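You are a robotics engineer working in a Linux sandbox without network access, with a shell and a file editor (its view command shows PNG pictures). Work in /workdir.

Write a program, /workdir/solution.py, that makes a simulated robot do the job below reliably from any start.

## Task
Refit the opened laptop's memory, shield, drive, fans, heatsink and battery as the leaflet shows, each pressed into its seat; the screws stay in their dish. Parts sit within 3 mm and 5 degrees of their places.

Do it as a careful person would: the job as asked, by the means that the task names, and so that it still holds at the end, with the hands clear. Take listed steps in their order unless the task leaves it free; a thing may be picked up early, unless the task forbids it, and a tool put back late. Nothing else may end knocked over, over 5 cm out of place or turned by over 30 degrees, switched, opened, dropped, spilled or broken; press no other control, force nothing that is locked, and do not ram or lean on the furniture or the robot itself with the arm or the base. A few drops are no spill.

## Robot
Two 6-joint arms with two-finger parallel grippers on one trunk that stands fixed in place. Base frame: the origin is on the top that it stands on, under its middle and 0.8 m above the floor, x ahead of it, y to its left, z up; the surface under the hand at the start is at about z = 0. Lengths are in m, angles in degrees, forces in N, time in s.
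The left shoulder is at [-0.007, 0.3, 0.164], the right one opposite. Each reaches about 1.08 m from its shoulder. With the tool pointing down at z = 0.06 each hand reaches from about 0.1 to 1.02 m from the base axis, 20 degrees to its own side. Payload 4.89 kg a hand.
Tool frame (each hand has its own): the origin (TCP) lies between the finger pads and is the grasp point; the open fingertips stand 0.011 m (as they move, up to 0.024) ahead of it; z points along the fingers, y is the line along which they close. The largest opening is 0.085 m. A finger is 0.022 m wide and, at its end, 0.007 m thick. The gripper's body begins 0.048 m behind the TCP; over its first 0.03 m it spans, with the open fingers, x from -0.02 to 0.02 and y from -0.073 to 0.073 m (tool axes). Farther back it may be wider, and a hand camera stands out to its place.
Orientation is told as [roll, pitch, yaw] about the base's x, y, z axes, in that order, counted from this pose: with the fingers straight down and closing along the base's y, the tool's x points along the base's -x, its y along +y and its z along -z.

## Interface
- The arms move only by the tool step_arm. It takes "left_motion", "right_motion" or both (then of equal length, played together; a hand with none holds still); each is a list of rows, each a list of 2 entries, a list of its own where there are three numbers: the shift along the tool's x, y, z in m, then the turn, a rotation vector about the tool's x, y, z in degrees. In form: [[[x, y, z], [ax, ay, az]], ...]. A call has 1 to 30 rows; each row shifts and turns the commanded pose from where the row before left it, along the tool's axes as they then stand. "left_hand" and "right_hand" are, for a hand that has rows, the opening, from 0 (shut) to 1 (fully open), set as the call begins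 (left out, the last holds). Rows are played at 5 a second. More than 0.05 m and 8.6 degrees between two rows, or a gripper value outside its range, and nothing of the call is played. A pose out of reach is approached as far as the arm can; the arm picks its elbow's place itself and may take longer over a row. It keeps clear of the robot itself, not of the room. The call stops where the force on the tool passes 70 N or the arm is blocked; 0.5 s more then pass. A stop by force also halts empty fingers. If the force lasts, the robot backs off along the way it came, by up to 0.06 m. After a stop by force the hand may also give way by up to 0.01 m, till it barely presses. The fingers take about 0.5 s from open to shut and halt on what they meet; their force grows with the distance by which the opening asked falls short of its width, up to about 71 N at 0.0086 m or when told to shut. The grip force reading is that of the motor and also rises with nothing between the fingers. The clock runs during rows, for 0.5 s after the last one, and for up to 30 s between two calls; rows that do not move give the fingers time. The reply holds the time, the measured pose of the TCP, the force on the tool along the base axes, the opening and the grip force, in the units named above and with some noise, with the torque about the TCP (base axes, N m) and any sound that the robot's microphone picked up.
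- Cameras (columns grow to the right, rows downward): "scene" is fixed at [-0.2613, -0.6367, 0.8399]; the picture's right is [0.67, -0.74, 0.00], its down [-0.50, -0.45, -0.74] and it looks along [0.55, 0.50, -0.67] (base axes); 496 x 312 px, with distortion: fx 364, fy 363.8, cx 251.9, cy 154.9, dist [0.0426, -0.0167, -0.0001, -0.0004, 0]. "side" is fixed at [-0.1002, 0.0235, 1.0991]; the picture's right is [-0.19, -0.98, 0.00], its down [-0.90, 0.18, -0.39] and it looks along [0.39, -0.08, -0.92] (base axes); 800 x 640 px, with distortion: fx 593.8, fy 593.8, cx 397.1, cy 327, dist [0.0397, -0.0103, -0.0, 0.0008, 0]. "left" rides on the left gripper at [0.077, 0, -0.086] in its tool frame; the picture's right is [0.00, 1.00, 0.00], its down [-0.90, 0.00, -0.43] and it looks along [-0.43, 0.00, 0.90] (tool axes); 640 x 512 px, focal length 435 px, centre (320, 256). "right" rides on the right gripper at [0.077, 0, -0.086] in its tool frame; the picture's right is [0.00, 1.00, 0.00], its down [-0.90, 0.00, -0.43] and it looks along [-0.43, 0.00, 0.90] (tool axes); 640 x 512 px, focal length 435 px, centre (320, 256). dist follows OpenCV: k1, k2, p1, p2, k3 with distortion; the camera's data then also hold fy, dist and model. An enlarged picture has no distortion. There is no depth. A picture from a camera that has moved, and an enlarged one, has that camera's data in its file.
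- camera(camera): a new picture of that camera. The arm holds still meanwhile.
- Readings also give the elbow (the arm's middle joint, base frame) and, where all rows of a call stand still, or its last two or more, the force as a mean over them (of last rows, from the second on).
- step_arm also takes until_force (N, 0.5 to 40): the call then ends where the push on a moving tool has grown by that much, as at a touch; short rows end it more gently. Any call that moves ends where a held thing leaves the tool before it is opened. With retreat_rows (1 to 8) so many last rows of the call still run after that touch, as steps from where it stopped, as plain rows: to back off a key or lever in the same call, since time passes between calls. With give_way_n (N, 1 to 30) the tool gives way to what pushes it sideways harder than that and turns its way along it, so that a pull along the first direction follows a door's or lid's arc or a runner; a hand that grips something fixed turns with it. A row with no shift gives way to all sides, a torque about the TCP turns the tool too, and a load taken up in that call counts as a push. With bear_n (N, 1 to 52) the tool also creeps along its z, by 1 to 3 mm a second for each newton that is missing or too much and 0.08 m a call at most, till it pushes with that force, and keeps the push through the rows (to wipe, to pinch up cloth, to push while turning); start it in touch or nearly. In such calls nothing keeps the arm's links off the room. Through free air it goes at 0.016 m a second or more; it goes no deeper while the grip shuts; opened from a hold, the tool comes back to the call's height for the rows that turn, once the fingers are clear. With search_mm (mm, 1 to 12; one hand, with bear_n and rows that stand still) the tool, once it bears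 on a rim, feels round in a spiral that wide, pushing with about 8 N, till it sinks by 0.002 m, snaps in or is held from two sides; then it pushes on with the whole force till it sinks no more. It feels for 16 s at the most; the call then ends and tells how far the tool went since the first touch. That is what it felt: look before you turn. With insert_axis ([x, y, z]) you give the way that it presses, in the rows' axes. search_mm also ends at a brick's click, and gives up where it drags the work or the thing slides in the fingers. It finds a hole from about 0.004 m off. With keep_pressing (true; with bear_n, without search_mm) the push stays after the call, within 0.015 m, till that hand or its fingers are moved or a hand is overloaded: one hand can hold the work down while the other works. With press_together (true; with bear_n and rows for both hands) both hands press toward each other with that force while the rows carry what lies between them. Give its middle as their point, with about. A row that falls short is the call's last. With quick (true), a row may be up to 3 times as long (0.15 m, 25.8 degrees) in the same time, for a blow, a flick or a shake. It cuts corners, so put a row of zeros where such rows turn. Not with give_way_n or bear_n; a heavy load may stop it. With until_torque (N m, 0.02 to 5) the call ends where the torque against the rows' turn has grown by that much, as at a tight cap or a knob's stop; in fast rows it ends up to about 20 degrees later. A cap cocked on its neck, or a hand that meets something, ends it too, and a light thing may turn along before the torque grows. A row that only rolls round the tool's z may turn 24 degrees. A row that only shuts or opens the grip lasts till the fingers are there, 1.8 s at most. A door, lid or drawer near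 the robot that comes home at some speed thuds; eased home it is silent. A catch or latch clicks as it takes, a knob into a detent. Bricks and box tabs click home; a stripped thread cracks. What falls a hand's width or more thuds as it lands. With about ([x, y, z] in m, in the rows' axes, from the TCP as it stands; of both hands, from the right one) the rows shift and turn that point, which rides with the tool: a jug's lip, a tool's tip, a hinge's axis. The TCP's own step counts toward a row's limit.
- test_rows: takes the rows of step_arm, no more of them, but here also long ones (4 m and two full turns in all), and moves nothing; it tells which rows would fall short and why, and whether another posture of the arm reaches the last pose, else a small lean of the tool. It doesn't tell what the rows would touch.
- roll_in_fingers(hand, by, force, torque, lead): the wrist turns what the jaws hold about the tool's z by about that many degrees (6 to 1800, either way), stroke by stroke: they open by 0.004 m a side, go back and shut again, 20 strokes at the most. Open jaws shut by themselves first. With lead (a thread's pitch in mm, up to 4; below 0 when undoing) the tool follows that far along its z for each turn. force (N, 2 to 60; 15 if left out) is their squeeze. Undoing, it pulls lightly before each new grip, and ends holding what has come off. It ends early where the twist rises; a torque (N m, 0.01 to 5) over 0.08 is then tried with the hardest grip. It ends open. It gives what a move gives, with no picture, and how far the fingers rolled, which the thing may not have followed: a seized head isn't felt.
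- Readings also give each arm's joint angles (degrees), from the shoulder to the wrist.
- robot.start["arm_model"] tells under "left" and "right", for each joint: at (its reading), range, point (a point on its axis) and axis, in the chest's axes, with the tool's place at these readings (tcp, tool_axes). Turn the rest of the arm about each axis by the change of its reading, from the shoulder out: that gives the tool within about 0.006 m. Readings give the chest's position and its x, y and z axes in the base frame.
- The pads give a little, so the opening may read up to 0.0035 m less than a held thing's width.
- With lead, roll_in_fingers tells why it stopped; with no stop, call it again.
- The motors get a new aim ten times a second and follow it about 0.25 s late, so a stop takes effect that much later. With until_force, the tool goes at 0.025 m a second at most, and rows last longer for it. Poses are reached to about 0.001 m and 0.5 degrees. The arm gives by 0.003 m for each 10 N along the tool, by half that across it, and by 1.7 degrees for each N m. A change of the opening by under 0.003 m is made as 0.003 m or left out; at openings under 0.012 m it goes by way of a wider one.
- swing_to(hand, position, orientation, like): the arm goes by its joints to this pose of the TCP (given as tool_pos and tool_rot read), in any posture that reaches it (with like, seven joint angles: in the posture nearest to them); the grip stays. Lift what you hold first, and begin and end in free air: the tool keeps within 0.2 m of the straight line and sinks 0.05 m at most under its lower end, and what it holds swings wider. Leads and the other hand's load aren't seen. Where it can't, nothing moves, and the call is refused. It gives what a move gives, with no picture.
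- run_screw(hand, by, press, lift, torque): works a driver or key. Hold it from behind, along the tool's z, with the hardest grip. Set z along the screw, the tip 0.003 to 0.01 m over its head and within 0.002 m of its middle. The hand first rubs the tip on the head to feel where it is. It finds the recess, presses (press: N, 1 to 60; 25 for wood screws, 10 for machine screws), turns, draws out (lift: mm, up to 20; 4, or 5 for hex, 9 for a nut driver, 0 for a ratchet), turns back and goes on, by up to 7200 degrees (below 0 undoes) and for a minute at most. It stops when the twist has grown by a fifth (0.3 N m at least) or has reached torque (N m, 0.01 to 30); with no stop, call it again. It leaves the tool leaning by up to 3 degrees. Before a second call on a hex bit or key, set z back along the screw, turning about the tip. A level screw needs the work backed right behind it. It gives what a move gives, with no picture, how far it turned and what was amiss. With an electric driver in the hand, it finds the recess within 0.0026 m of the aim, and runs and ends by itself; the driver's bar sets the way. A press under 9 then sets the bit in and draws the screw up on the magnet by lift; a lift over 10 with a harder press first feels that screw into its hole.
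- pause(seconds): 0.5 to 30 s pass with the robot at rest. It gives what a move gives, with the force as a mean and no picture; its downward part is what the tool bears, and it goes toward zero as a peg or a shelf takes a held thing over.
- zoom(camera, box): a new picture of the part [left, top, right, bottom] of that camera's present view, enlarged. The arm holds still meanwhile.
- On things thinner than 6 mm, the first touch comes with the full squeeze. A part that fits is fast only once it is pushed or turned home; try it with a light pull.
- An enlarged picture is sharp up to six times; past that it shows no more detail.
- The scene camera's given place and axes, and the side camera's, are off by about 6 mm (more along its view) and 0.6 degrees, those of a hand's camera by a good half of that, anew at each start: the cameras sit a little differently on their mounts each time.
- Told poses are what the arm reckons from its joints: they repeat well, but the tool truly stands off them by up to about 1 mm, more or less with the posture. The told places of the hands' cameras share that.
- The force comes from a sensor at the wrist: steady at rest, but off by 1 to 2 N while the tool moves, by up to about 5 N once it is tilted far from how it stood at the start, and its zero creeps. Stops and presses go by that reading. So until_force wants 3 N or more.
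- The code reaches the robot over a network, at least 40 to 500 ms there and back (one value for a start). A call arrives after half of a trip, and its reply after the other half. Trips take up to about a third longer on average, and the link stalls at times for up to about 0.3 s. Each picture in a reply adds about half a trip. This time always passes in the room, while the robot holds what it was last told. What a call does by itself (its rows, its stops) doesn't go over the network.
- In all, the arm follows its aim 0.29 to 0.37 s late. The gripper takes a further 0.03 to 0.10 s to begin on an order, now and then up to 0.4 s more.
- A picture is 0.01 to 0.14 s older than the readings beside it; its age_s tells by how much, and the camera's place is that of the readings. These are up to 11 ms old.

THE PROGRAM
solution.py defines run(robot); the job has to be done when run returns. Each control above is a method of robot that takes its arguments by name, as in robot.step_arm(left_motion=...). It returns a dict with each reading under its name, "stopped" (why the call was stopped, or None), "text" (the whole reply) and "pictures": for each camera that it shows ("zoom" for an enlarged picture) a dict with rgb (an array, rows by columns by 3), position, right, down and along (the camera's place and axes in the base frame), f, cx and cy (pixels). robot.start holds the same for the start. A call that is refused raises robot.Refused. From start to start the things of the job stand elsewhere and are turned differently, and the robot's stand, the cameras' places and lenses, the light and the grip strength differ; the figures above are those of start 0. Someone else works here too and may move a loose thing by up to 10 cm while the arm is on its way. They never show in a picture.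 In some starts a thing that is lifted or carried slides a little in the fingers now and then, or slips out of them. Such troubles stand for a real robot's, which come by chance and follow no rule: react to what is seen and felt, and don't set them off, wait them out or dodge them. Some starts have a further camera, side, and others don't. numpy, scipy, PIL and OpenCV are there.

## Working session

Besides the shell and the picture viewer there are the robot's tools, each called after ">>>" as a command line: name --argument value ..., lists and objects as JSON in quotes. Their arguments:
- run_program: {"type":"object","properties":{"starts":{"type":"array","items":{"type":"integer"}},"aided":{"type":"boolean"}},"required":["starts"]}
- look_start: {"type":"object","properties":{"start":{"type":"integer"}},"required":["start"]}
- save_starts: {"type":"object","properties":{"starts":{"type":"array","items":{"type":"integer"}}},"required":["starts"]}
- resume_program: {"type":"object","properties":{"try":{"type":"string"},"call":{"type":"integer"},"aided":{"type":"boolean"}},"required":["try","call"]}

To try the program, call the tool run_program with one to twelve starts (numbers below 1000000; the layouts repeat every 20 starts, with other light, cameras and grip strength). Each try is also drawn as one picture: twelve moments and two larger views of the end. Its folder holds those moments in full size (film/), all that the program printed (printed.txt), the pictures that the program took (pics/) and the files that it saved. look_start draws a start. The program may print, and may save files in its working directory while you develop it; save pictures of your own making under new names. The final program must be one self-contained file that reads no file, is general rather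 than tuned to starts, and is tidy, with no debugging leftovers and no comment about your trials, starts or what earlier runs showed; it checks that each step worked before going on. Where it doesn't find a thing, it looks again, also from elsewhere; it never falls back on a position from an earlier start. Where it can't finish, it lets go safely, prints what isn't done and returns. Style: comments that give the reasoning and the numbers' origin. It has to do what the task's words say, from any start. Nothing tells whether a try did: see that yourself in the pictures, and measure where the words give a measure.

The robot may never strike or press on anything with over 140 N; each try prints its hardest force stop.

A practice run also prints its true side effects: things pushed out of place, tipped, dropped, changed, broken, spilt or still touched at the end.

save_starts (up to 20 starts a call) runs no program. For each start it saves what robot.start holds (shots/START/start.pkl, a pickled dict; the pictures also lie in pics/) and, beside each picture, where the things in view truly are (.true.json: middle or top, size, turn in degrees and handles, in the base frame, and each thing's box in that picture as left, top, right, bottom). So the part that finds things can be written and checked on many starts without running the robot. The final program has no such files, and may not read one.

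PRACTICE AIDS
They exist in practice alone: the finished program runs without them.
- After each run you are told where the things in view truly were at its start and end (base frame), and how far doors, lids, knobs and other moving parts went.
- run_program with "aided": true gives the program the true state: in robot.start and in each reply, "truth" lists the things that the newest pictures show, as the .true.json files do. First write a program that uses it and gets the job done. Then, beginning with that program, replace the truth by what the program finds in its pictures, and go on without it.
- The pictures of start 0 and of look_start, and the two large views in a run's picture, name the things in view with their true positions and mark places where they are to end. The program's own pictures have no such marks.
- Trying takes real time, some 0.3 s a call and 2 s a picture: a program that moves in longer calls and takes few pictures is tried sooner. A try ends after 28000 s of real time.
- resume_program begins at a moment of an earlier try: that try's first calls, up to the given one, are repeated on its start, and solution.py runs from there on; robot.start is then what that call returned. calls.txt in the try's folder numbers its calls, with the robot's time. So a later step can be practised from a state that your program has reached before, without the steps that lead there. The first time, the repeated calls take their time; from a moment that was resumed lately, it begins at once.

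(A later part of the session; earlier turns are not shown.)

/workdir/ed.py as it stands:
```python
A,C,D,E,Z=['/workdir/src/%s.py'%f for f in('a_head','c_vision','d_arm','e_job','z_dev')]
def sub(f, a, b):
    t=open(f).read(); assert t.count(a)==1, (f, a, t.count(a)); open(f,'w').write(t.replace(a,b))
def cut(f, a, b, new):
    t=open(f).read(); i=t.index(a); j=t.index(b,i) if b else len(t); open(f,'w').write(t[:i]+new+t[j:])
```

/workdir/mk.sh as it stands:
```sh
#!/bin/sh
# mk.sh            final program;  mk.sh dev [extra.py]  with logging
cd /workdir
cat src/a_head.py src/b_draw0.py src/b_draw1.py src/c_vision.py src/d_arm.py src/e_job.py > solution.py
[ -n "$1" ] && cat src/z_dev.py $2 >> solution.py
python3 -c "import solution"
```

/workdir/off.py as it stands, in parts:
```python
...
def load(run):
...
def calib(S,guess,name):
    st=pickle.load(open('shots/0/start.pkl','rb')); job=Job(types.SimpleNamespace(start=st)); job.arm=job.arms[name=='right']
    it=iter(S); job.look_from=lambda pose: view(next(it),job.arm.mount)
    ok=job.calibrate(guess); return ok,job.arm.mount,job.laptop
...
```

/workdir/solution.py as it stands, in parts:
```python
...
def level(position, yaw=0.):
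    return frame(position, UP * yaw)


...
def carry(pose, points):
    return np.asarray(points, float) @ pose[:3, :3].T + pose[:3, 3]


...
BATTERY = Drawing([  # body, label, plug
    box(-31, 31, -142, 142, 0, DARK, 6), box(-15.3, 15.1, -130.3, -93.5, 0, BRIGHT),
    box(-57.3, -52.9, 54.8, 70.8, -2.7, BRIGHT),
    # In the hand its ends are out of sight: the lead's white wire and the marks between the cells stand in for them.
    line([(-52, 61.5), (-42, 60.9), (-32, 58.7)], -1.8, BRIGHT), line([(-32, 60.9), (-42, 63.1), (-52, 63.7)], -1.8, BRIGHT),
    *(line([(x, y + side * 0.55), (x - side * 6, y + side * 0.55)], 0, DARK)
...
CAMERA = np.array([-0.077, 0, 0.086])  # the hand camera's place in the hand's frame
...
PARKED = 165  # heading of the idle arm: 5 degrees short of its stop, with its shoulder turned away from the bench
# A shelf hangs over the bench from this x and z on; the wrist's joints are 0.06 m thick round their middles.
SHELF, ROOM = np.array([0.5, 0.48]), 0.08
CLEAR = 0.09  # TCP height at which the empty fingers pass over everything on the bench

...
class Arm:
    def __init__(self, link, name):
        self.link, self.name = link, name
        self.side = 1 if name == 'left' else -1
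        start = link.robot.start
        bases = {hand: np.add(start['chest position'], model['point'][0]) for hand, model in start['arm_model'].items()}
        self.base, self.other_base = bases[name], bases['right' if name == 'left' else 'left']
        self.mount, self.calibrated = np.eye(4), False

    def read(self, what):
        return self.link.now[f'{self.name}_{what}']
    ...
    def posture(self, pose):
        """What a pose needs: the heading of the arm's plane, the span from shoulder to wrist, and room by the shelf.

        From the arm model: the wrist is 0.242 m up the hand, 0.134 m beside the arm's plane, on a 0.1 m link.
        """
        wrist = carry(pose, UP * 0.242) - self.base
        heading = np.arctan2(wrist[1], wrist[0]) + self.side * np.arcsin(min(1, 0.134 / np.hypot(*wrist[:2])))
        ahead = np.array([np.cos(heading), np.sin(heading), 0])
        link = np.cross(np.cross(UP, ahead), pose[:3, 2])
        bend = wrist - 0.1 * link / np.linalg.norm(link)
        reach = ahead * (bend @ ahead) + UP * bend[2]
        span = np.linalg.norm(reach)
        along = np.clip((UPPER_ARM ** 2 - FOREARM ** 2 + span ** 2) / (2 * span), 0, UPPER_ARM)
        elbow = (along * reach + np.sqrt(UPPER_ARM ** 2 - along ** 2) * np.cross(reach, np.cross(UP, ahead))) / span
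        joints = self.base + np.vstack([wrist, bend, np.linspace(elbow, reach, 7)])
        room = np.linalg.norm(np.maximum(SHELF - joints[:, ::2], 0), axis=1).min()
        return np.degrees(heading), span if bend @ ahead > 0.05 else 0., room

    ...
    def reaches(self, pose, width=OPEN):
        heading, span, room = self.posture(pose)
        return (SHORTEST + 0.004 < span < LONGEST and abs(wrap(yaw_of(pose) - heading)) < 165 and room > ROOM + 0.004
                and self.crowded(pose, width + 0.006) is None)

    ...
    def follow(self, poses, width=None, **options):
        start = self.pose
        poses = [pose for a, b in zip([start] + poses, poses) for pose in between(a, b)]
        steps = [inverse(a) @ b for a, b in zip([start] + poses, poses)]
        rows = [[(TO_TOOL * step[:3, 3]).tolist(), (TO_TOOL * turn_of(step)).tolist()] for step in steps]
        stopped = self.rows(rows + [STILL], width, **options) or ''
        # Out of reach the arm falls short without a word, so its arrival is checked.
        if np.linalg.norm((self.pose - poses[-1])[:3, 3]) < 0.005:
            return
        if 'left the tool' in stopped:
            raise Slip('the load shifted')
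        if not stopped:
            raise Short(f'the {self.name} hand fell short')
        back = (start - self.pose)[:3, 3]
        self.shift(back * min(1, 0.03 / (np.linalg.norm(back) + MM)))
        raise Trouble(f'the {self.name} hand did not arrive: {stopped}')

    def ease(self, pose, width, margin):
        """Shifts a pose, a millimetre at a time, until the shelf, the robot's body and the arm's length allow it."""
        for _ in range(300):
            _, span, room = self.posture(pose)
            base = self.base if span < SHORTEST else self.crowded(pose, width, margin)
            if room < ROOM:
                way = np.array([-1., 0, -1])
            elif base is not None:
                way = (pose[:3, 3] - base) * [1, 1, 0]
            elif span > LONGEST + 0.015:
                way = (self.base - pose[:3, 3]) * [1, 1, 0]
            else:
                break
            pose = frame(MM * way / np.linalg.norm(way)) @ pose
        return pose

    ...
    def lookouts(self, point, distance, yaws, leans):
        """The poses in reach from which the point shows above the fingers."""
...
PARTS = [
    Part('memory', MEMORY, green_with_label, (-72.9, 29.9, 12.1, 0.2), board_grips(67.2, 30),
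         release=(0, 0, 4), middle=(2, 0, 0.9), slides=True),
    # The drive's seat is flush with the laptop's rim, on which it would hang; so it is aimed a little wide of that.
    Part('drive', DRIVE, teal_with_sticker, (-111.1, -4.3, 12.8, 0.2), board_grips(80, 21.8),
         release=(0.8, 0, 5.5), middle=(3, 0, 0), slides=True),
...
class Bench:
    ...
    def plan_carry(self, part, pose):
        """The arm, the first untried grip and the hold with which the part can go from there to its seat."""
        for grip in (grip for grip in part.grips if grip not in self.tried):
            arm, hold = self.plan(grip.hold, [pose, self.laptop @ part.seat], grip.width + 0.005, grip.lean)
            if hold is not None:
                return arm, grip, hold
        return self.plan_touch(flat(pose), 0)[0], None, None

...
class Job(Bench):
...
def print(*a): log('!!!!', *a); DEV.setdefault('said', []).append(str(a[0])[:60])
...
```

View /workdir/v/a.png

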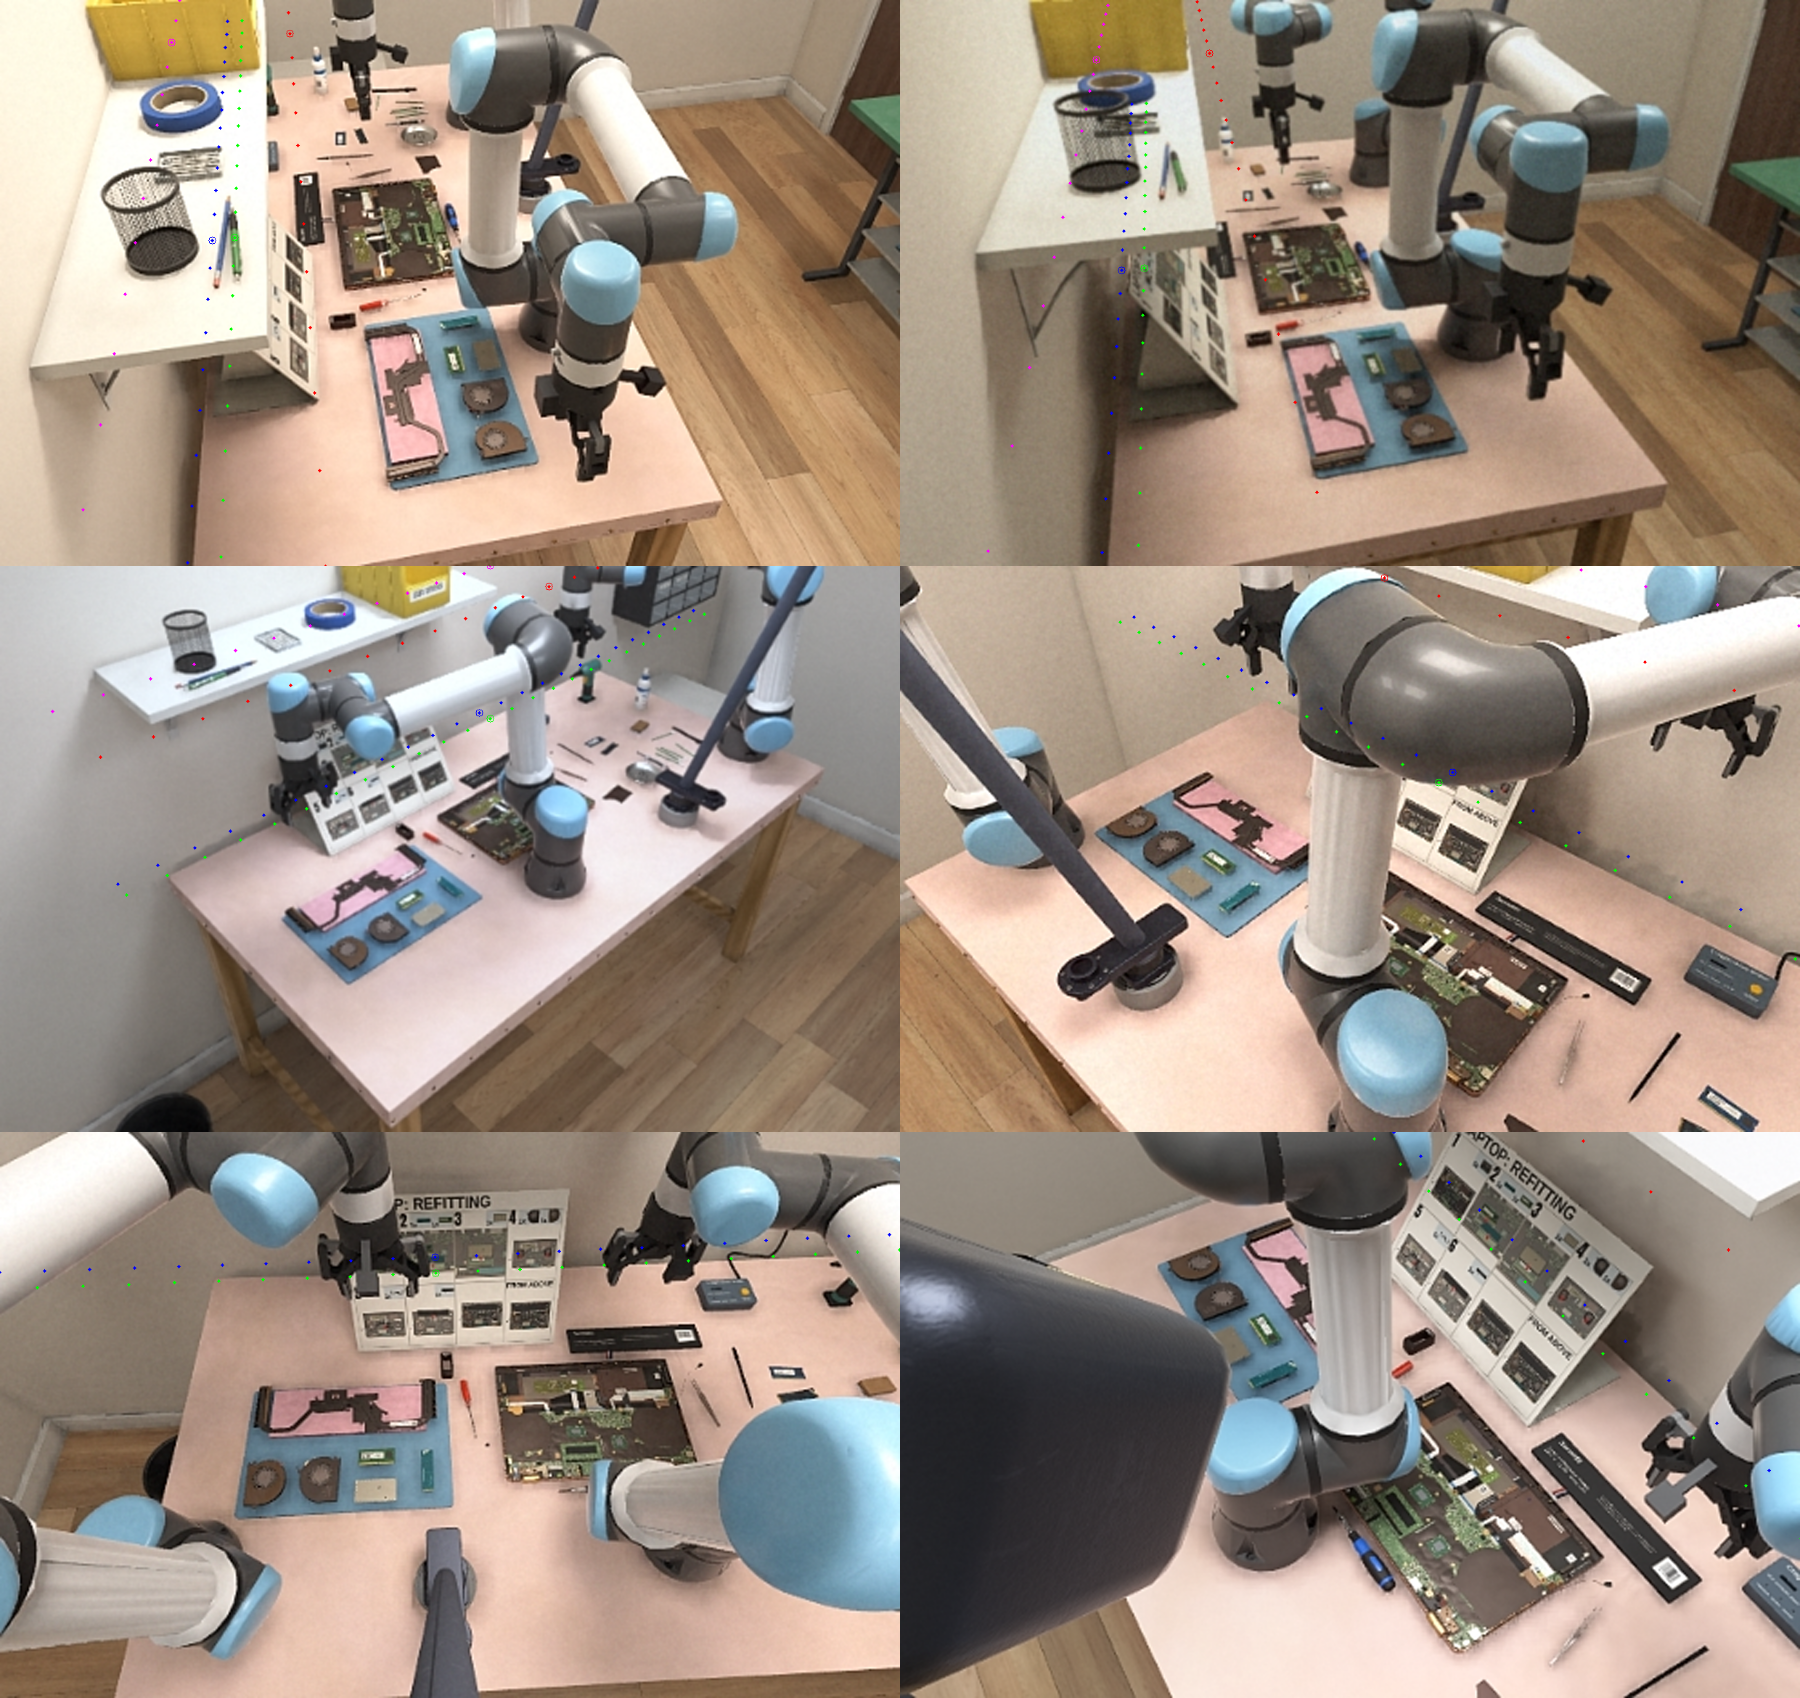

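```bash
cd /workdir && cp -r src src_bak_2220 && python3 - <<'EOF'
from ed import *
sub(D,'''# A shelf hangs over the bench from this x and z on; the wrist's joints are 0.06 m thick round their middles.
SHELF, ROOM = np.array([0.5, 0.48]), 0.08
''','''# The x and z from which on there are a shelf over the bench, its brackets, and the wall.
SHELF = np.array([(0.5, 0.48), (0.65, 0.41), (0.72, 0)])
ROOM = 0.08  # from those to the middles of the arm's joints, which are 0.06 m thick round them
''')
sub(D,'''        room = np.linalg.norm(np.maximum(SHELF - joints[:, ::2], 0), axis=1).min()
''','''        room = np.linalg.norm(np.maximum(SHELF - joints[:, None, ::2], 0), axis=2).min() - self.berth
''')
sub(D,'''        self.mount, self.calibrated = np.eye(4), False
''','''        self.mount, self.calibrated = np.eye(4), False
        self.berth = ROOM
''')
sub(D,'''What a pose needs: the heading of the arm's plane, the span from shoulder to wrist, and room by the shelf.''','''The heading of the arm's plane, the span from shoulder to wrist, and the room to spare by the shelf.''')
sub(D,"and room > ROOM + 0.004","and room > 0.004")
sub(D,"            if room < ROOM:","            if room < 0:")
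sub(D,'''        back = (start - self.pose)[:3, 3]
''','''        if 'outside' in stopped:  # a link has met the room, so the same way must not be taken again
            self.berth += 0.015
        back = (start - self.pose)[:3, 3]
''')
EOF
./mk.sh && cat > t_bat.py <<'EOF'
import pickle,types,sys
from solution import *
st=pickle.load(open('shots/0/start.pkl','rb')); P=PARTS[-1]
def e(p): return np.round(Rotation.from_matrix(p[:3,:3]).as_euler('xyz',degrees=True)[:0:-1]).astype(int)
for name,lap,bat in (('A',(0.3,-0.3),(0.487,-0.43)),('B',(0.35,0.05),(0.524,-0.08)),('C',(0.3,0.3),(0.487,0.17))):
  for dx,dy,yaw in ((0,0,0),(0,0,180),(0.1,0,0),(0.1,0,180),(0.07,-0.07,15),(0.07,-0.07,-15),(0.04,-0.06,-11),(0,-0.1,20),(0.05,0,0)):
    job=Job(types.SimpleNamespace(start=st)); job.laptop=level((*lap,0))
    pose=level((bat[0]+dx,bat[1]+dy,0.0065),yaw)
    arm,grip,hold=job.plan_carry(P,pose)
    poses=arm.lookouts(pose[:3,3],max(0.19,1.6*BATTERY.size),(-25, 25, 0, -55, 55), (4, 12, -4, 20, -12, 28, -20, -28))
    eyes = [carry(p, CAMERA) for p in poses]
    ap = np.minimum(np.linalg.norm(eyes - eyes[0], axis=1), 0.25 * np.radians(20)) if poses else None
    print(name,dx,dy,yaw,arm.name,grip and P.grips.index(grip),hold is not None and e(pose@hold),len(poses),poses and (e(poses[0]),e(poses[ap.argmax()]),round(ap.max(),3)))
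EOF
python3 t_bat.py
```

```text
A 0 0 0 right 0 [-90   0] 31 (array([-25,   4]), array([ 55, -12]), np.float64(0.087))
A 0 0 180 right 0 [90  0] 31 (array([-25,   4]), array([ 55, -12]), np.float64(0.087))
A 0.1 0 0 right 0 [-90   0] 15 (array([-25, -12]), array([ 55, -12]), np.float64(0.087))
A 0.1 0 180 right 0 [90  0] 15 (array([-25, -12]), array([ 55, -12]), np.float64(0.087))
A 0.07 -0.07 15 right 0 [-75   0] 20 (array([-25,  -4]), array([55, -4]), np.float64(0.087))
A 0.07 -0.07 -15 right 0 [-105    0] 20 (array([-25,  -4]), array([55, -4]), np.float64(0.087))
A 0.04 -0.06 -11 right 0 [-101    0] 22 (array([-55,   4]), array([55, -4]), np.float64(0.087))
A 0 -0.1 20 right 0 [-70   0] 31 (array([-25,   4]), array([ 55, -12]), np.float64(0.087))
A 0.05 0 0 right 0 [-90   0] 22 (array([-55,   4]), array([55, -4]), np.float64(0.087))
B 0 0 0 left 0 [-90   0] 14 (array([-25, -12]), array([ 25, -20]), np.float64(0.087))
B 0 0 180 left 0 [90  0] 14 (array([-25, -12]), array([ 25, -20]), np.float64(0.087))
B 0.1 0 0 left 0 [-90 -12] 9 (array([-25, -20]), array([ 25, -20]), np.float64(0.087))
B 0.1 0 180 left 0 [90 12] 9 (array([-25, -20]), array([ 25, -20]), np.float64(0.087))
B 0.07 -0.07 15 left 0 [-75   0] 12 (array([-25, -12]), array([ 25, -20]), np.float64(0.087))
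B 0.07 -0.07 -15 left 0 [-105    0] 12 (array([-25, -12]), array([ 25, -20]), np.float64(0.087))
B 0.04 -0.06 -11 left 0 [-101    0] 14 (array([-25, -12]), array([ 25, -20]), np.float64(0.087))
B 0 -0.1 20 left 0 [-70   0] 14 (array([-25, -12]), array([ 25, -20]), np.float64(0.087))
B 0.05 0 0 left 0 [-90   0] 14 (array([-25, -12]), array([ 25, -20]), np.float64(0.087))
C 0 0 0 left 0 [-90   0] 28 (array([-25,   4]), array([ 55, -12]), np.float64(0.087))
C 0 0 180 left 0 [90  0] 28 (array([-25,   4]), array([ 55, -12]), np.float64(0.087))
C 0.1 0 0 left 0 [-90   0] 15 (array([-25, -12]), array([ 55, -12]), np.float64(0.087))
C 0.1 0 180 left 0 [90  0] 15 (array([-25, -12]), array([ 55, -12]), np.float64(0.087))
C 0.07 -0.07 15 left 0 [-75   0] 16 (array([-25,  -4]), array([ 55, -12]), np.float64(0.087))
C 0.07 -0.07 -15 left 0 [-105    0] 16 (array([-25,  -4]), array([ 55, -12]), np.float64(0.087))
C 0.04 -0.06 -11 left 0 [-101    0] 21 (array([55,  4]), array([-55,  -4]), np.float64(0.087))
C 0 -0.1 20 left 0 [-70   0] 26 (array([25,  4]), array([-55, -12]), np.float64(0.087))
C 0.05 0 0 left 0 [-90   0] 21 (array([55,  4]), array([-55,  -4]), np.float64(0.087))
```

```bash
cd /workdir && for s in 60 61 62 63 64 65 66 67 68 69 78; do echo "== $s $(wc -l < runs/111_start$s/calls.txt)"; uniq -c runs/111_start$s/printed.txt | cut -c1-130; done; python3 - <<'EOF'
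from off import *
S=load('111_64')
for s in S[:75]:
    print(s['n'],s['arm'],s['hand'][:3,3]*1000,Rotation.from_matrix(s['hand'][:3,:3]).as_euler('xyz',degrees=True)) if s['hand'][2,3]<0.09 else None
EOF
```

```text
== 60 455
      1 All parts are refitted.
== 61 439
      1 All parts are refitted.
== 62 1114
      3 shield: the fingers find no room beside the shield
      2 shield: the shield is not between the fingers
      1 shield: the fingers find no room beside the shield
      1 shield: the shield is not between the fingers
      4 shield: the fingers find no room beside the shield
      1 shield: the shield is not where it was
      2 black fan: the black fan is not between the fingers
      1 Stopped: the heatsink does not go into its seat. Not refitted: heatsink, battery
== 63 822
      1 shield: the shield is not between the fingers
      1 shield: the fingers find no room beside the shield
      1 Stopped: the heatsink does not go into its seat. Not refitted: heatsink, battery
== 64 1590
      2 memory: the fingers find no room beside the memory
      1 memory: the memory is not where it was
      7 memory: the fingers find no room beside the memory
      1 memory: the memory is not where it was
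      9 memory: the fingers find no room beside the memory
      1 Stopped: the heatsink does not go into its seat. Not refitted: heatsink, battery
== 65 582
      1 All parts are refitted.
== 66 643
      1 shield: the shield is not between the fingers
      1 shield: the fingers find no room beside the shield
      1 black fan: the black fan is not between the fingers
      1 black fan: the left hand fell short
      1 black fan: the black fan is not between the fingers
      1 battery: the battery is not where it was
      1 All parts are refitted.
== 67 602
      1 All parts are refitted.
== 68 597
      1 battery: the battery is not between the fingers
      3 battery: the fingers find no room beside the battery
      1 All parts are refitted.
== 69 832
      1 shield: the shield is not between the fingers
      1 brown fan: the brown fan is not between the fingers
      1 heatsink: the load shifted
      1 All parts are refitted.
== 78 652
      3 shield: the fingers find no room beside the shield
      2 shield: the shield is not where it was
      2 shield: the fingers find no room beside the shield
      2 black fan: the black fan is not between the fingers
      1 All parts are refitted.
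26 left [ 190.8 -263.    47.5] [  0.4  -2.1 179.9]
43 left [ 191.6 -259.2   57. ] [ -2.8 -17.1 -89.9]
57 left [ 192.2 -262.8   50.4] [ -0.  -17.8 179.8]
66 left [ 191.9 -242.3   56. ] [ -2.4 -16.  -89.5]
78 left [ 190.8 -276.2   57.3] [ -2.5 -15.8 -89.3]
107 left [ 190.  -262.8   49.1] [ -0.1  -1.  179.9]
122 left [ 190.8 -260.5   57.6] [ -3.5 -15.9 -89. ]
139 left [ 192.  -263.6   51.2] [  -0.2  -18.9 -179.8]
156 left [ 190.3 -242.8   57.6] [ -2.2 -15.6 -89.1]
170 left [ 191.7 -276.1   57.3] [ -2.2 -16.3 -89.7]
194 left [ 191.  -263.3   47.9] [ -0.2  -0.5 179.9]
203 left [ 191.5 -259.8   57.3] [ -2.7 -16.  -89. ]
218 left [ 192.  -263.3   51.6] [   0.2  -18.1 -179.9]
231 left [ 190.9 -243.2   57.5] [ -2.3 -15.5 -89.2]
244 left [ 191.9 -276.7   57.5] [ -2.1 -15.6 -89.3]
268 left [ 190.9 -263.9   49.1] [  -0.3   -2.5 -179.6]
285 left [ 191.5 -260.1   56.4] [ -2.3 -16.7 -89.6]
302 left [ 193.2 -263.8   51.2] [  -0.7  -19.  -179.8]
316 left [ 191.6 -243.    57. ] [ -2.4 -15.5 -89.4]
328 left [ 190.9 -277.1   57.6] [ -2.6 -15.5 -89.6]
```

```bash
cd /workdir && cat > mp.py <<'EOF'
# mp.py RUN n1 n2 ... : montage of pictures of a final-build run
from off import *
S={s['n']:s for s in load(sys.argv[1])}
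ims=[]
for n in map(int,sys.argv[2:]):
    n=min(S,key=lambda k:abs(k-n)); im=cv2.imread(S[n]['file']); cv2.putText(im,str(n),(5,25),0,0.9,(0,255,255),2); ims.append(im)
while len(ims)%3: ims.append(ims[0]*0)
cv2.imwrite('v/a.png',np.vstack([np.hstack(ims[i:i+3]) for i in range(0,len(ims),3)]))
EOF
python3 - <<'EOF'
from off import *
for r in ('111_64','111_62','111_78','111_68'):
    S=load(r); print(r,[ (s['n'],int(s['hand'][2,3]*1000)) for s in S if s['n']<(420 if r!='111_68' else 900) and s['hand'][2,3]<0.09])
EOF
python3 mp.py 111_64 22 26 43 66 107 328
```

```text
111_64 [(26, 47), (43, 56), (57, 50), (66, 55), (78, 57), (107, 49), (122, 57), (139, 51), (156, 57), (170, 57), (194, 47), (203, 57), (218, 51), (231, 57), (244, 57), (268, 49), (285, 56), (302, 51), (316, 56), (328, 57), (364, 53), (372, 63), (375, 64), (377, 39), (381, 32), (413, 50)]
111_62 [(26, 56), (35, 68), (38, 69), (44, 43), (47, 36), (100, 63), (109, 74), (112, 75), (118, 53), (124, 46), (185, 43), (203, 52), (218, 45), (236, 55), (254, 53), (283, 44), (295, 54), (312, 47), (338, 50), (351, 55), (379, 37), (391, 47)]
111_78 [(26, 56), (36, 69), (39, 69), (43, 44), (48, 36), (101, 63), (109, 74), (112, 74), (116, 53), (120, 45), (159, 35), (171, 48), (187, 40), (200, 52), (209, 52), (242, 44), (257, 54), (298, 53), (309, 66), (312, 65), (316, 42), (319, 34), (366, 58), (378, 66), (381, 67), (385, 41), (387, 33)]
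111_68 [(23, 53), (34, 65), (37, 65), (41, 41), (46, 34), (78, 50), (86, 60), (89, 59), (93, 39), (97, 32), (106, 84), (124, 87), (131, 50), (139, 62), (142, 61), (145, 40), (148, 33), (191, 56), (202, 63), (205, 61), (210, 37), (213, 30), (249, 56), (258, 64), (262, 62), (267, 39), (273, 32), (276, 32), (316, 63), (323, 71), (326, 69), (333, 59), (338, 52), (342, 52), (350, 51), (372, 59), (381, 37), (392, 62), (400, 39), (486, 43), (494, 83), (514, 50), (528, 53), (541, 53), (554, 55), (563, 84), (568, 85), (572, 49), (575, 42)]
```

View /workdir/v/a.png

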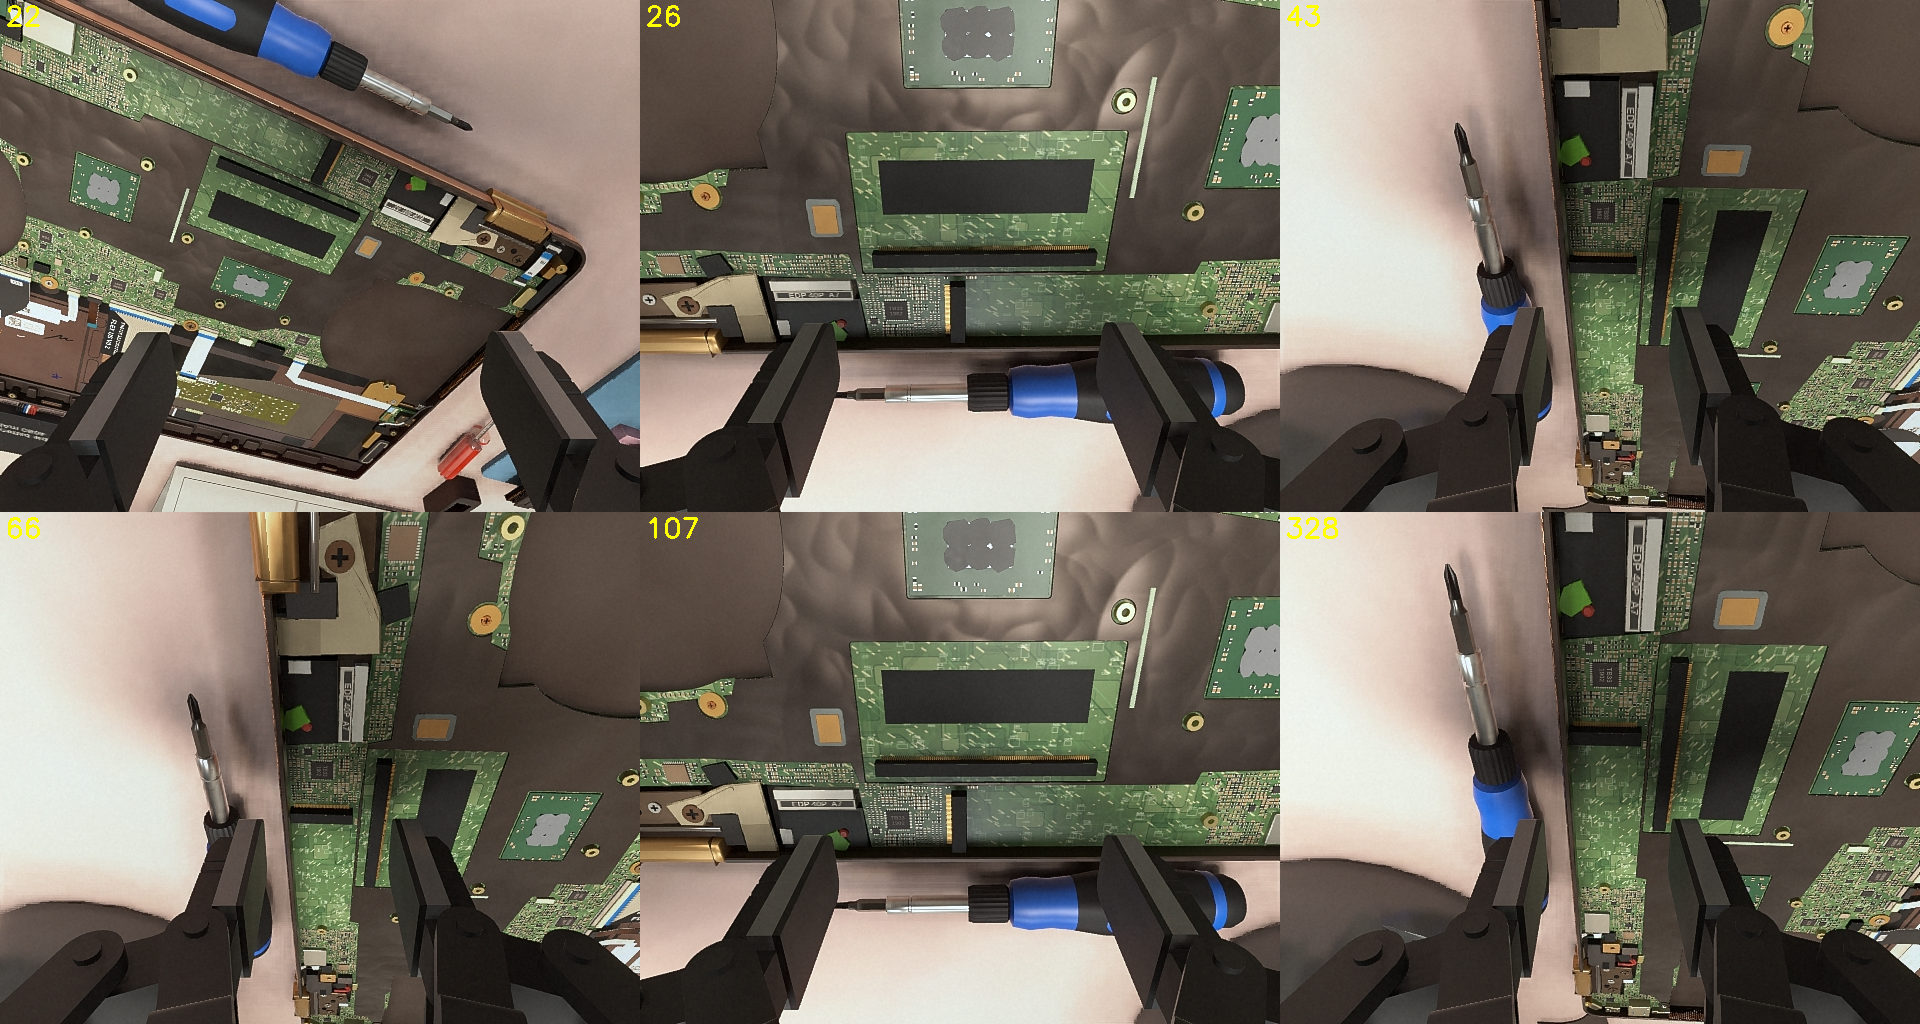

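```bash
cd /workdir && python3 mp.py 111_62 185 236 379 && cp v/a.png v/b.png && python3 mp.py 111_78 159 242 298 && cp v/a.png v/c.png && python3 mp.py 111_68 514 528 554 && python3 -c "
import cv2,numpy as np
cv2.imwrite('v/a.png',np.vstack([cv2.imread('v/%s.png'%k) for k in 'bca']))"
```

```text
(no output)
```

View /workdir/v/a.png

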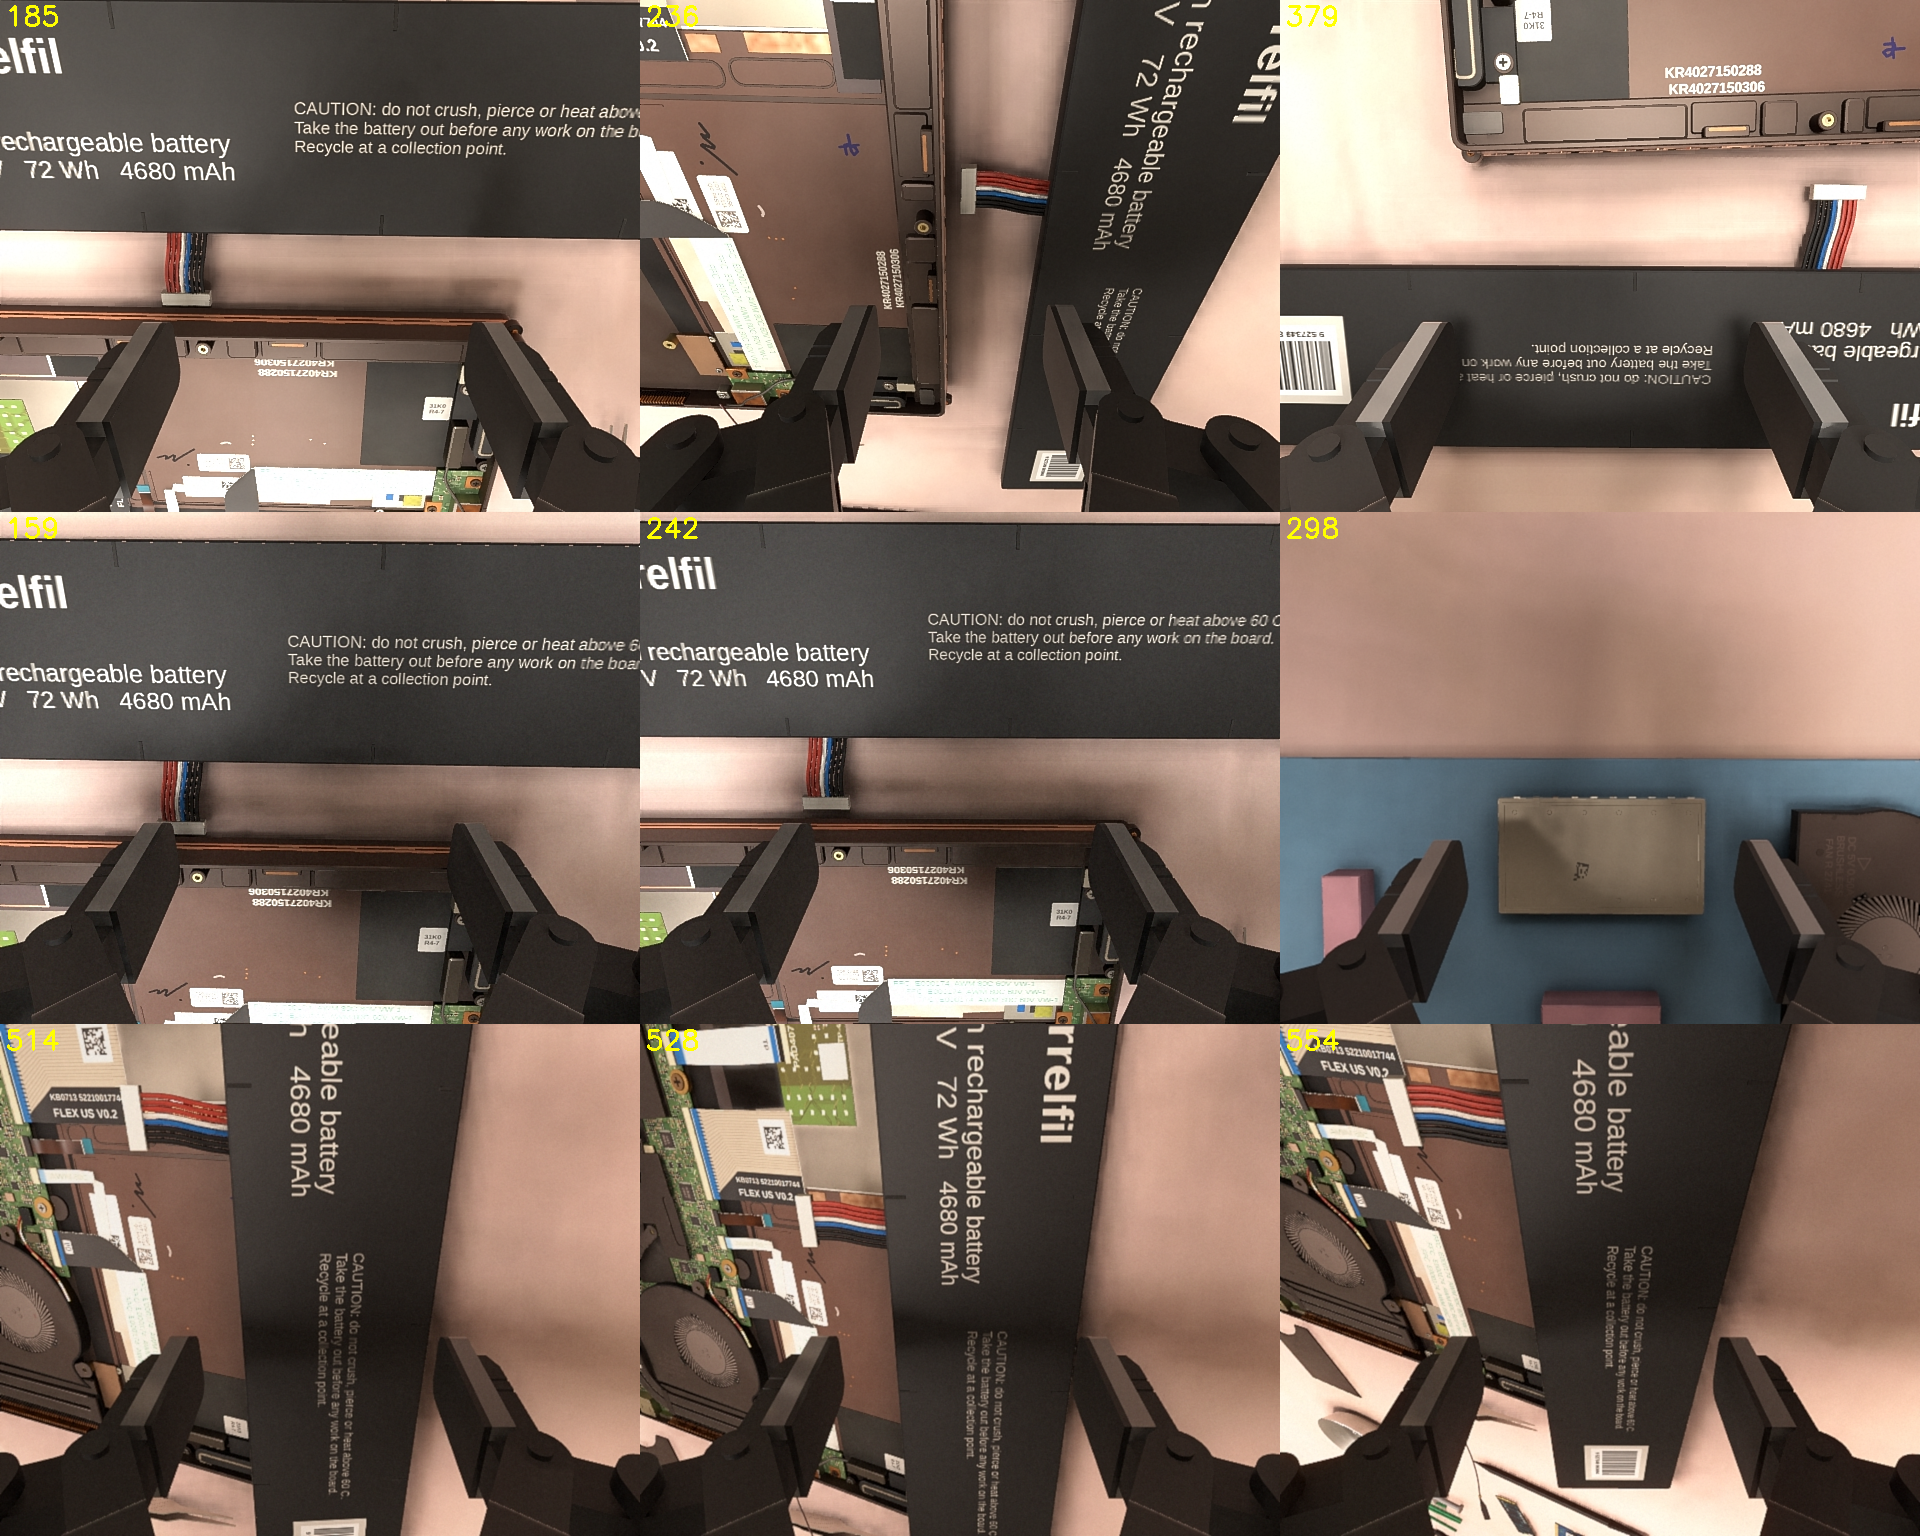

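```bash
cd /workdir && cat src/b_draw0.py; cut -c1-200 src/b_draw1.py | grep -n -A6 -E "^(MEMORY|DRIVE|SHIELD|BATTERY|BROWN|BLACK|HEATSINK|LAPTOP)" | cut -c1-180; cat t_share.py t_spot.py | head -70; nproc; ls runs/*/shots.pkl | wc -l; df -h . | tail -1
```

```text
# ---------------------------------------------------------------- drawings of the things

BRIGHT, DARK, EITHER = 1, -1, 0  # the inside of an edge against what lies outside it


def line(corners, z, tone=EITHER, wall=0., inset=0.):
    """Edge samples (mm) along corners that run anticlockwise round the inside; wall is the drop outside."""
    corners = np.c_[corners, np.full(len(corners), z)]
    rows = []
    for a, b in zip(corners, corners[1:]):
        length = np.linalg.norm(b - a)
        way = (b - a) / length
        outward = np.cross(way, UP)
        count = max(1, round((length - 2) / 1.5) + 1)
        for s in np.linspace(1, length - 1, count):  # 1.5 mm apart, and clear of the blurred corners
            rows.append([*(a + s * way - inset * outward), *outward, tone, wall])
    return rows


def box(x0, x1, y0, y1, z, tone=EITHER, wall=0.):
    return line([(x0, y0), (x1, y0), (x1, y1), (x0, y1), (x0, y0)], z, tone, wall)


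def ring(x, y, r, z, tone=EITHER):
    angles = np.linspace(0, 2 * np.pi, max(12, round(4 * r)), endpoint=False)
    return [[x + r * c, y + r * s, z, c, s, 0, tone, 0] for c, s in zip(np.cos(angles), np.sin(angles))]


def fan(corners):
    """A fan's dark housing, the paler top plate just inside that, and the hub."""
    return [line(corners, 0, DARK, 6), line(corners, 0, BRIGHT, inset=0.9), ring(0, 0, 13.1, -0.5, BRIGHT)]


class Drawing:
    """The edges by which a thing is known, and the outline of what it covers."""

    def __init__(self, edges, outline=None):
        rows = np.concatenate(edges)
        self.points, self.normals = rows[:, :3] * MM, rows[:, 3:6]
        self.tones, self.walls = rows[:, 6], rows[:, 7] * MM
        self.size = np.linalg.norm(self.points, axis=1).max()
        flat = cv2.convexHull(np.float32(rows[:, :2]))[:, 0] if outline is None else np.array(outline)
        self.outline = np.c_[flat, np.zeros(len(flat))] * MM


4:LAPTOP = Drawing([
5-    # memory bed and its pad, processors, a strip between them, the drive's socket
6-    box(-96.3, -53.3, -7.8, 67.5, 9.9, BRIGHT), box(-76.8, -60.9, -0.1, 59.8, 10, DARK),
7-    box(-41.9, -17.7, 14.1, 51.2, 9.7), box(-69.4, -42.2, -59.8, -32.7, 9.6),
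8-    box(-72.1, -39.7, -12.8, -11.5, 10.6, BRIGHT), box(-123, -99.8, 35.7, 40.6, 13.7, DARK, 4),
9-    # screw bosses and screws
10-    *(ring(x, y, 2.3, 12, BRIGHT) for x, y in (
--
41:MEMORY = Drawing([  # board, label, chip, contacts
42-    line([(-15, -33.8), (15, -33.8), (15, 33.8), (-15, 33.8)], 0, EITHER, 0.8), box(-3.6, 7.6, -14, 27, 0.9, BRIGHT),
43-    box(-3.9, 8.2, -29.7, -18, 0.8, DARK), box(-15, -12, -32.6, 32.6, 0, BRIGHT)])
44-
45:DRIVE = Drawing([  # board, sticker, contacts, gilt notch
46-    box(-10.9, 10.9, -40, 40, 0, EITHER, 0.8), box(3.1, 8.5, -37.2, -31.9, 0, BRIGHT),
47-    line([(-9.5, 37.6), (10, 37.6)], 0, BRIGHT), line([(4, -40), (2.9, -37), (0, -35.8), (-2.9, -37), (-4, -40)], 0, BRIGHT)])
48-
49:SHIELD = Drawing([  # can, printed mark
50-    box(-20.9, 20.9, -37, 37, 0, EITHER, 4), box(-20.8, 20.8, -36.9, 36.9, 0),
51-    line([(2, -8.7), (8, -9.7), (7.9, -5.4), (2.8, -4.2), (2, -8.7)], 0, DARK)])
52-
53:BROWN_FAN = Drawing(fan([
54-    (32.9, 32.9), (-49.5, 31.2), (-50.2, 2.6), (-48.4, -9.2), (-43.7, -18.9), (-37.3, -26.7), (-28, -33),
55-    (-18.2, -36.2), (-7, -37.4), (4.3, -36.2), (14.8, -32.3), (23.7, -26.2), (29.7, -18.7), (33.2, -10.3),
56-    (34.1, -2.3), (32.7, 6.3), (29.6, 12.4)]))
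57-
58:BLACK_FAN = Drawing(fan([
59-    (31, -17.6), (33.9, -12.4), (35.1, -4.4), (34.7, 4.2), (32.5, 13.5), (26.8, 24.4), (19.8, 30.8), (7.7, 35.6),
60-    (-4.5, 37.8), (-16.5, 36.8), (-28, 33.3), (-37.7, 26.7), (-45.1, 17.8), (-49.8, 7.8), (-51.2, -1.2),
61-    (-50.1, -10.9), (-50.4, -32), (32, -34.1)]))
62-
63:HEATSINK = Drawing([
64-    # pipes and fins
65-    line([(-33.7, 164.1), (-40.6, 158.8), (-45.8, 151.4), (-48.5, 142), (-48.8, 109.8), (-46.4, 101.5), (-41.7, 94.1),
66-          (-9.4, 67.6)], -0.6, DARK, 1.5),
67-    line([(1, 72), (-35.1, 101.4), (-39, 109.7), (-38.8, 139.2)], -0.6, DARK, 1.5),
68-    line([(-52.7, -70), (-52, -140.2), (-47.7, -151.8), (-40.6, -160.3), (-32.6, -165.2)], -0.7, DARK, 1.5),
69-    line([(-32.7, -145.6), (-35.3, -139.3), (-36.4, -74.4), (-34.8, -69.9)], -0.4, DARK, 1.5),
--
97:BATTERY = Drawing([  # body, label, plug
98-    box(-31, 31, -142, 142, 0, DARK, 6), box(-15.3, 15.1, -130.3, -93.5, 0, BRIGHT),
99-    box(-57.3, -52.9, 54.8, 70.8, -2.7, BRIGHT),
100-    # In the hand its ends are out of sight: the lead's white wire and the marks between the cells stand in for them.
101-    line([(-52, 61.5), (-42, 60.9), (-32, 58.7)], -1.8, BRIGHT), line([(-32, 60.9), (-42, 63.1), (-52, 63.7)], -1.8, BRIGHT),
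102-    *(line([(x, y + side * 0.55), (x - side * 6, y + side * 0.55)], 0, DARK)
103-      for y in (-71, 71) for side in (-1, 1) for x in (side * 3 - 27.5, side * 3 + 27.5)),
# best share of each confirm (two-view locate) per part
import glob,re,collections,numpy as np
D=collections.defaultdict(list)
for f in sorted(glob.glob('runs/*/log.txt')):
    r=int(f.split('/')[1][:3])
    if r<80: continue
    cur={}
    for l in open(f):
        m=re.search(r'locate (\w+) \[(\d+), (\d+)\] \((.*?)\) (\S+) moved',l)
        if m and m[1]!='LAPTOP': cur[m[1],m[3]]=max(cur.get((m[1],m[3]),0),float(m[5]))
        m=re.search(r'^ *(\d+) .*INSPECT (.*) (left|right) \((.*?)\)',l)
        if m:
            k=(m[2].upper().replace(' ','_'),m[1])
            if k in cur: D[k[0]].append((cur[k],f[5:-8],m[1],m[4]))
for k,v in D.items():
    s=np.array([x[0] for x in v]); print(k,len(s),np.percentile(s,[0,1,5,25,50]))
    for x in sorted(v)[:9]:
        if x[0]<0.62: print('   ',*x)
import sys,sv,dv
from dv import *
from solution import PARTS
S=sv.load('98_42'); v=sv.view_of(S[19], S[23]['mount'])
part=[p for p in PARTS if p.name=='drive'][0]
starts=[s@level((0,0,0),t) for s in v.anywhere(part.drawing,0.015,10) for t in (0,180)]
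for s in starts:
    p,sh=fit(part.drawing,s,[v],play=(0.006,3),whole=0.8)
    print(np.round(p[:3,3]*1000,1),round(yaw_of(p),1),round(sh,2),part.looks_right(v,p), np.median(v.colours(p,-4,4,-25,25),0), np.median(v.colours(p,-8,8,38.3,38.8),0), np.mean(v.colours(p,3.6,8,-36.7,-32.4),0))
2
203
/dev/vda        252G   12G   70G  15% /
```

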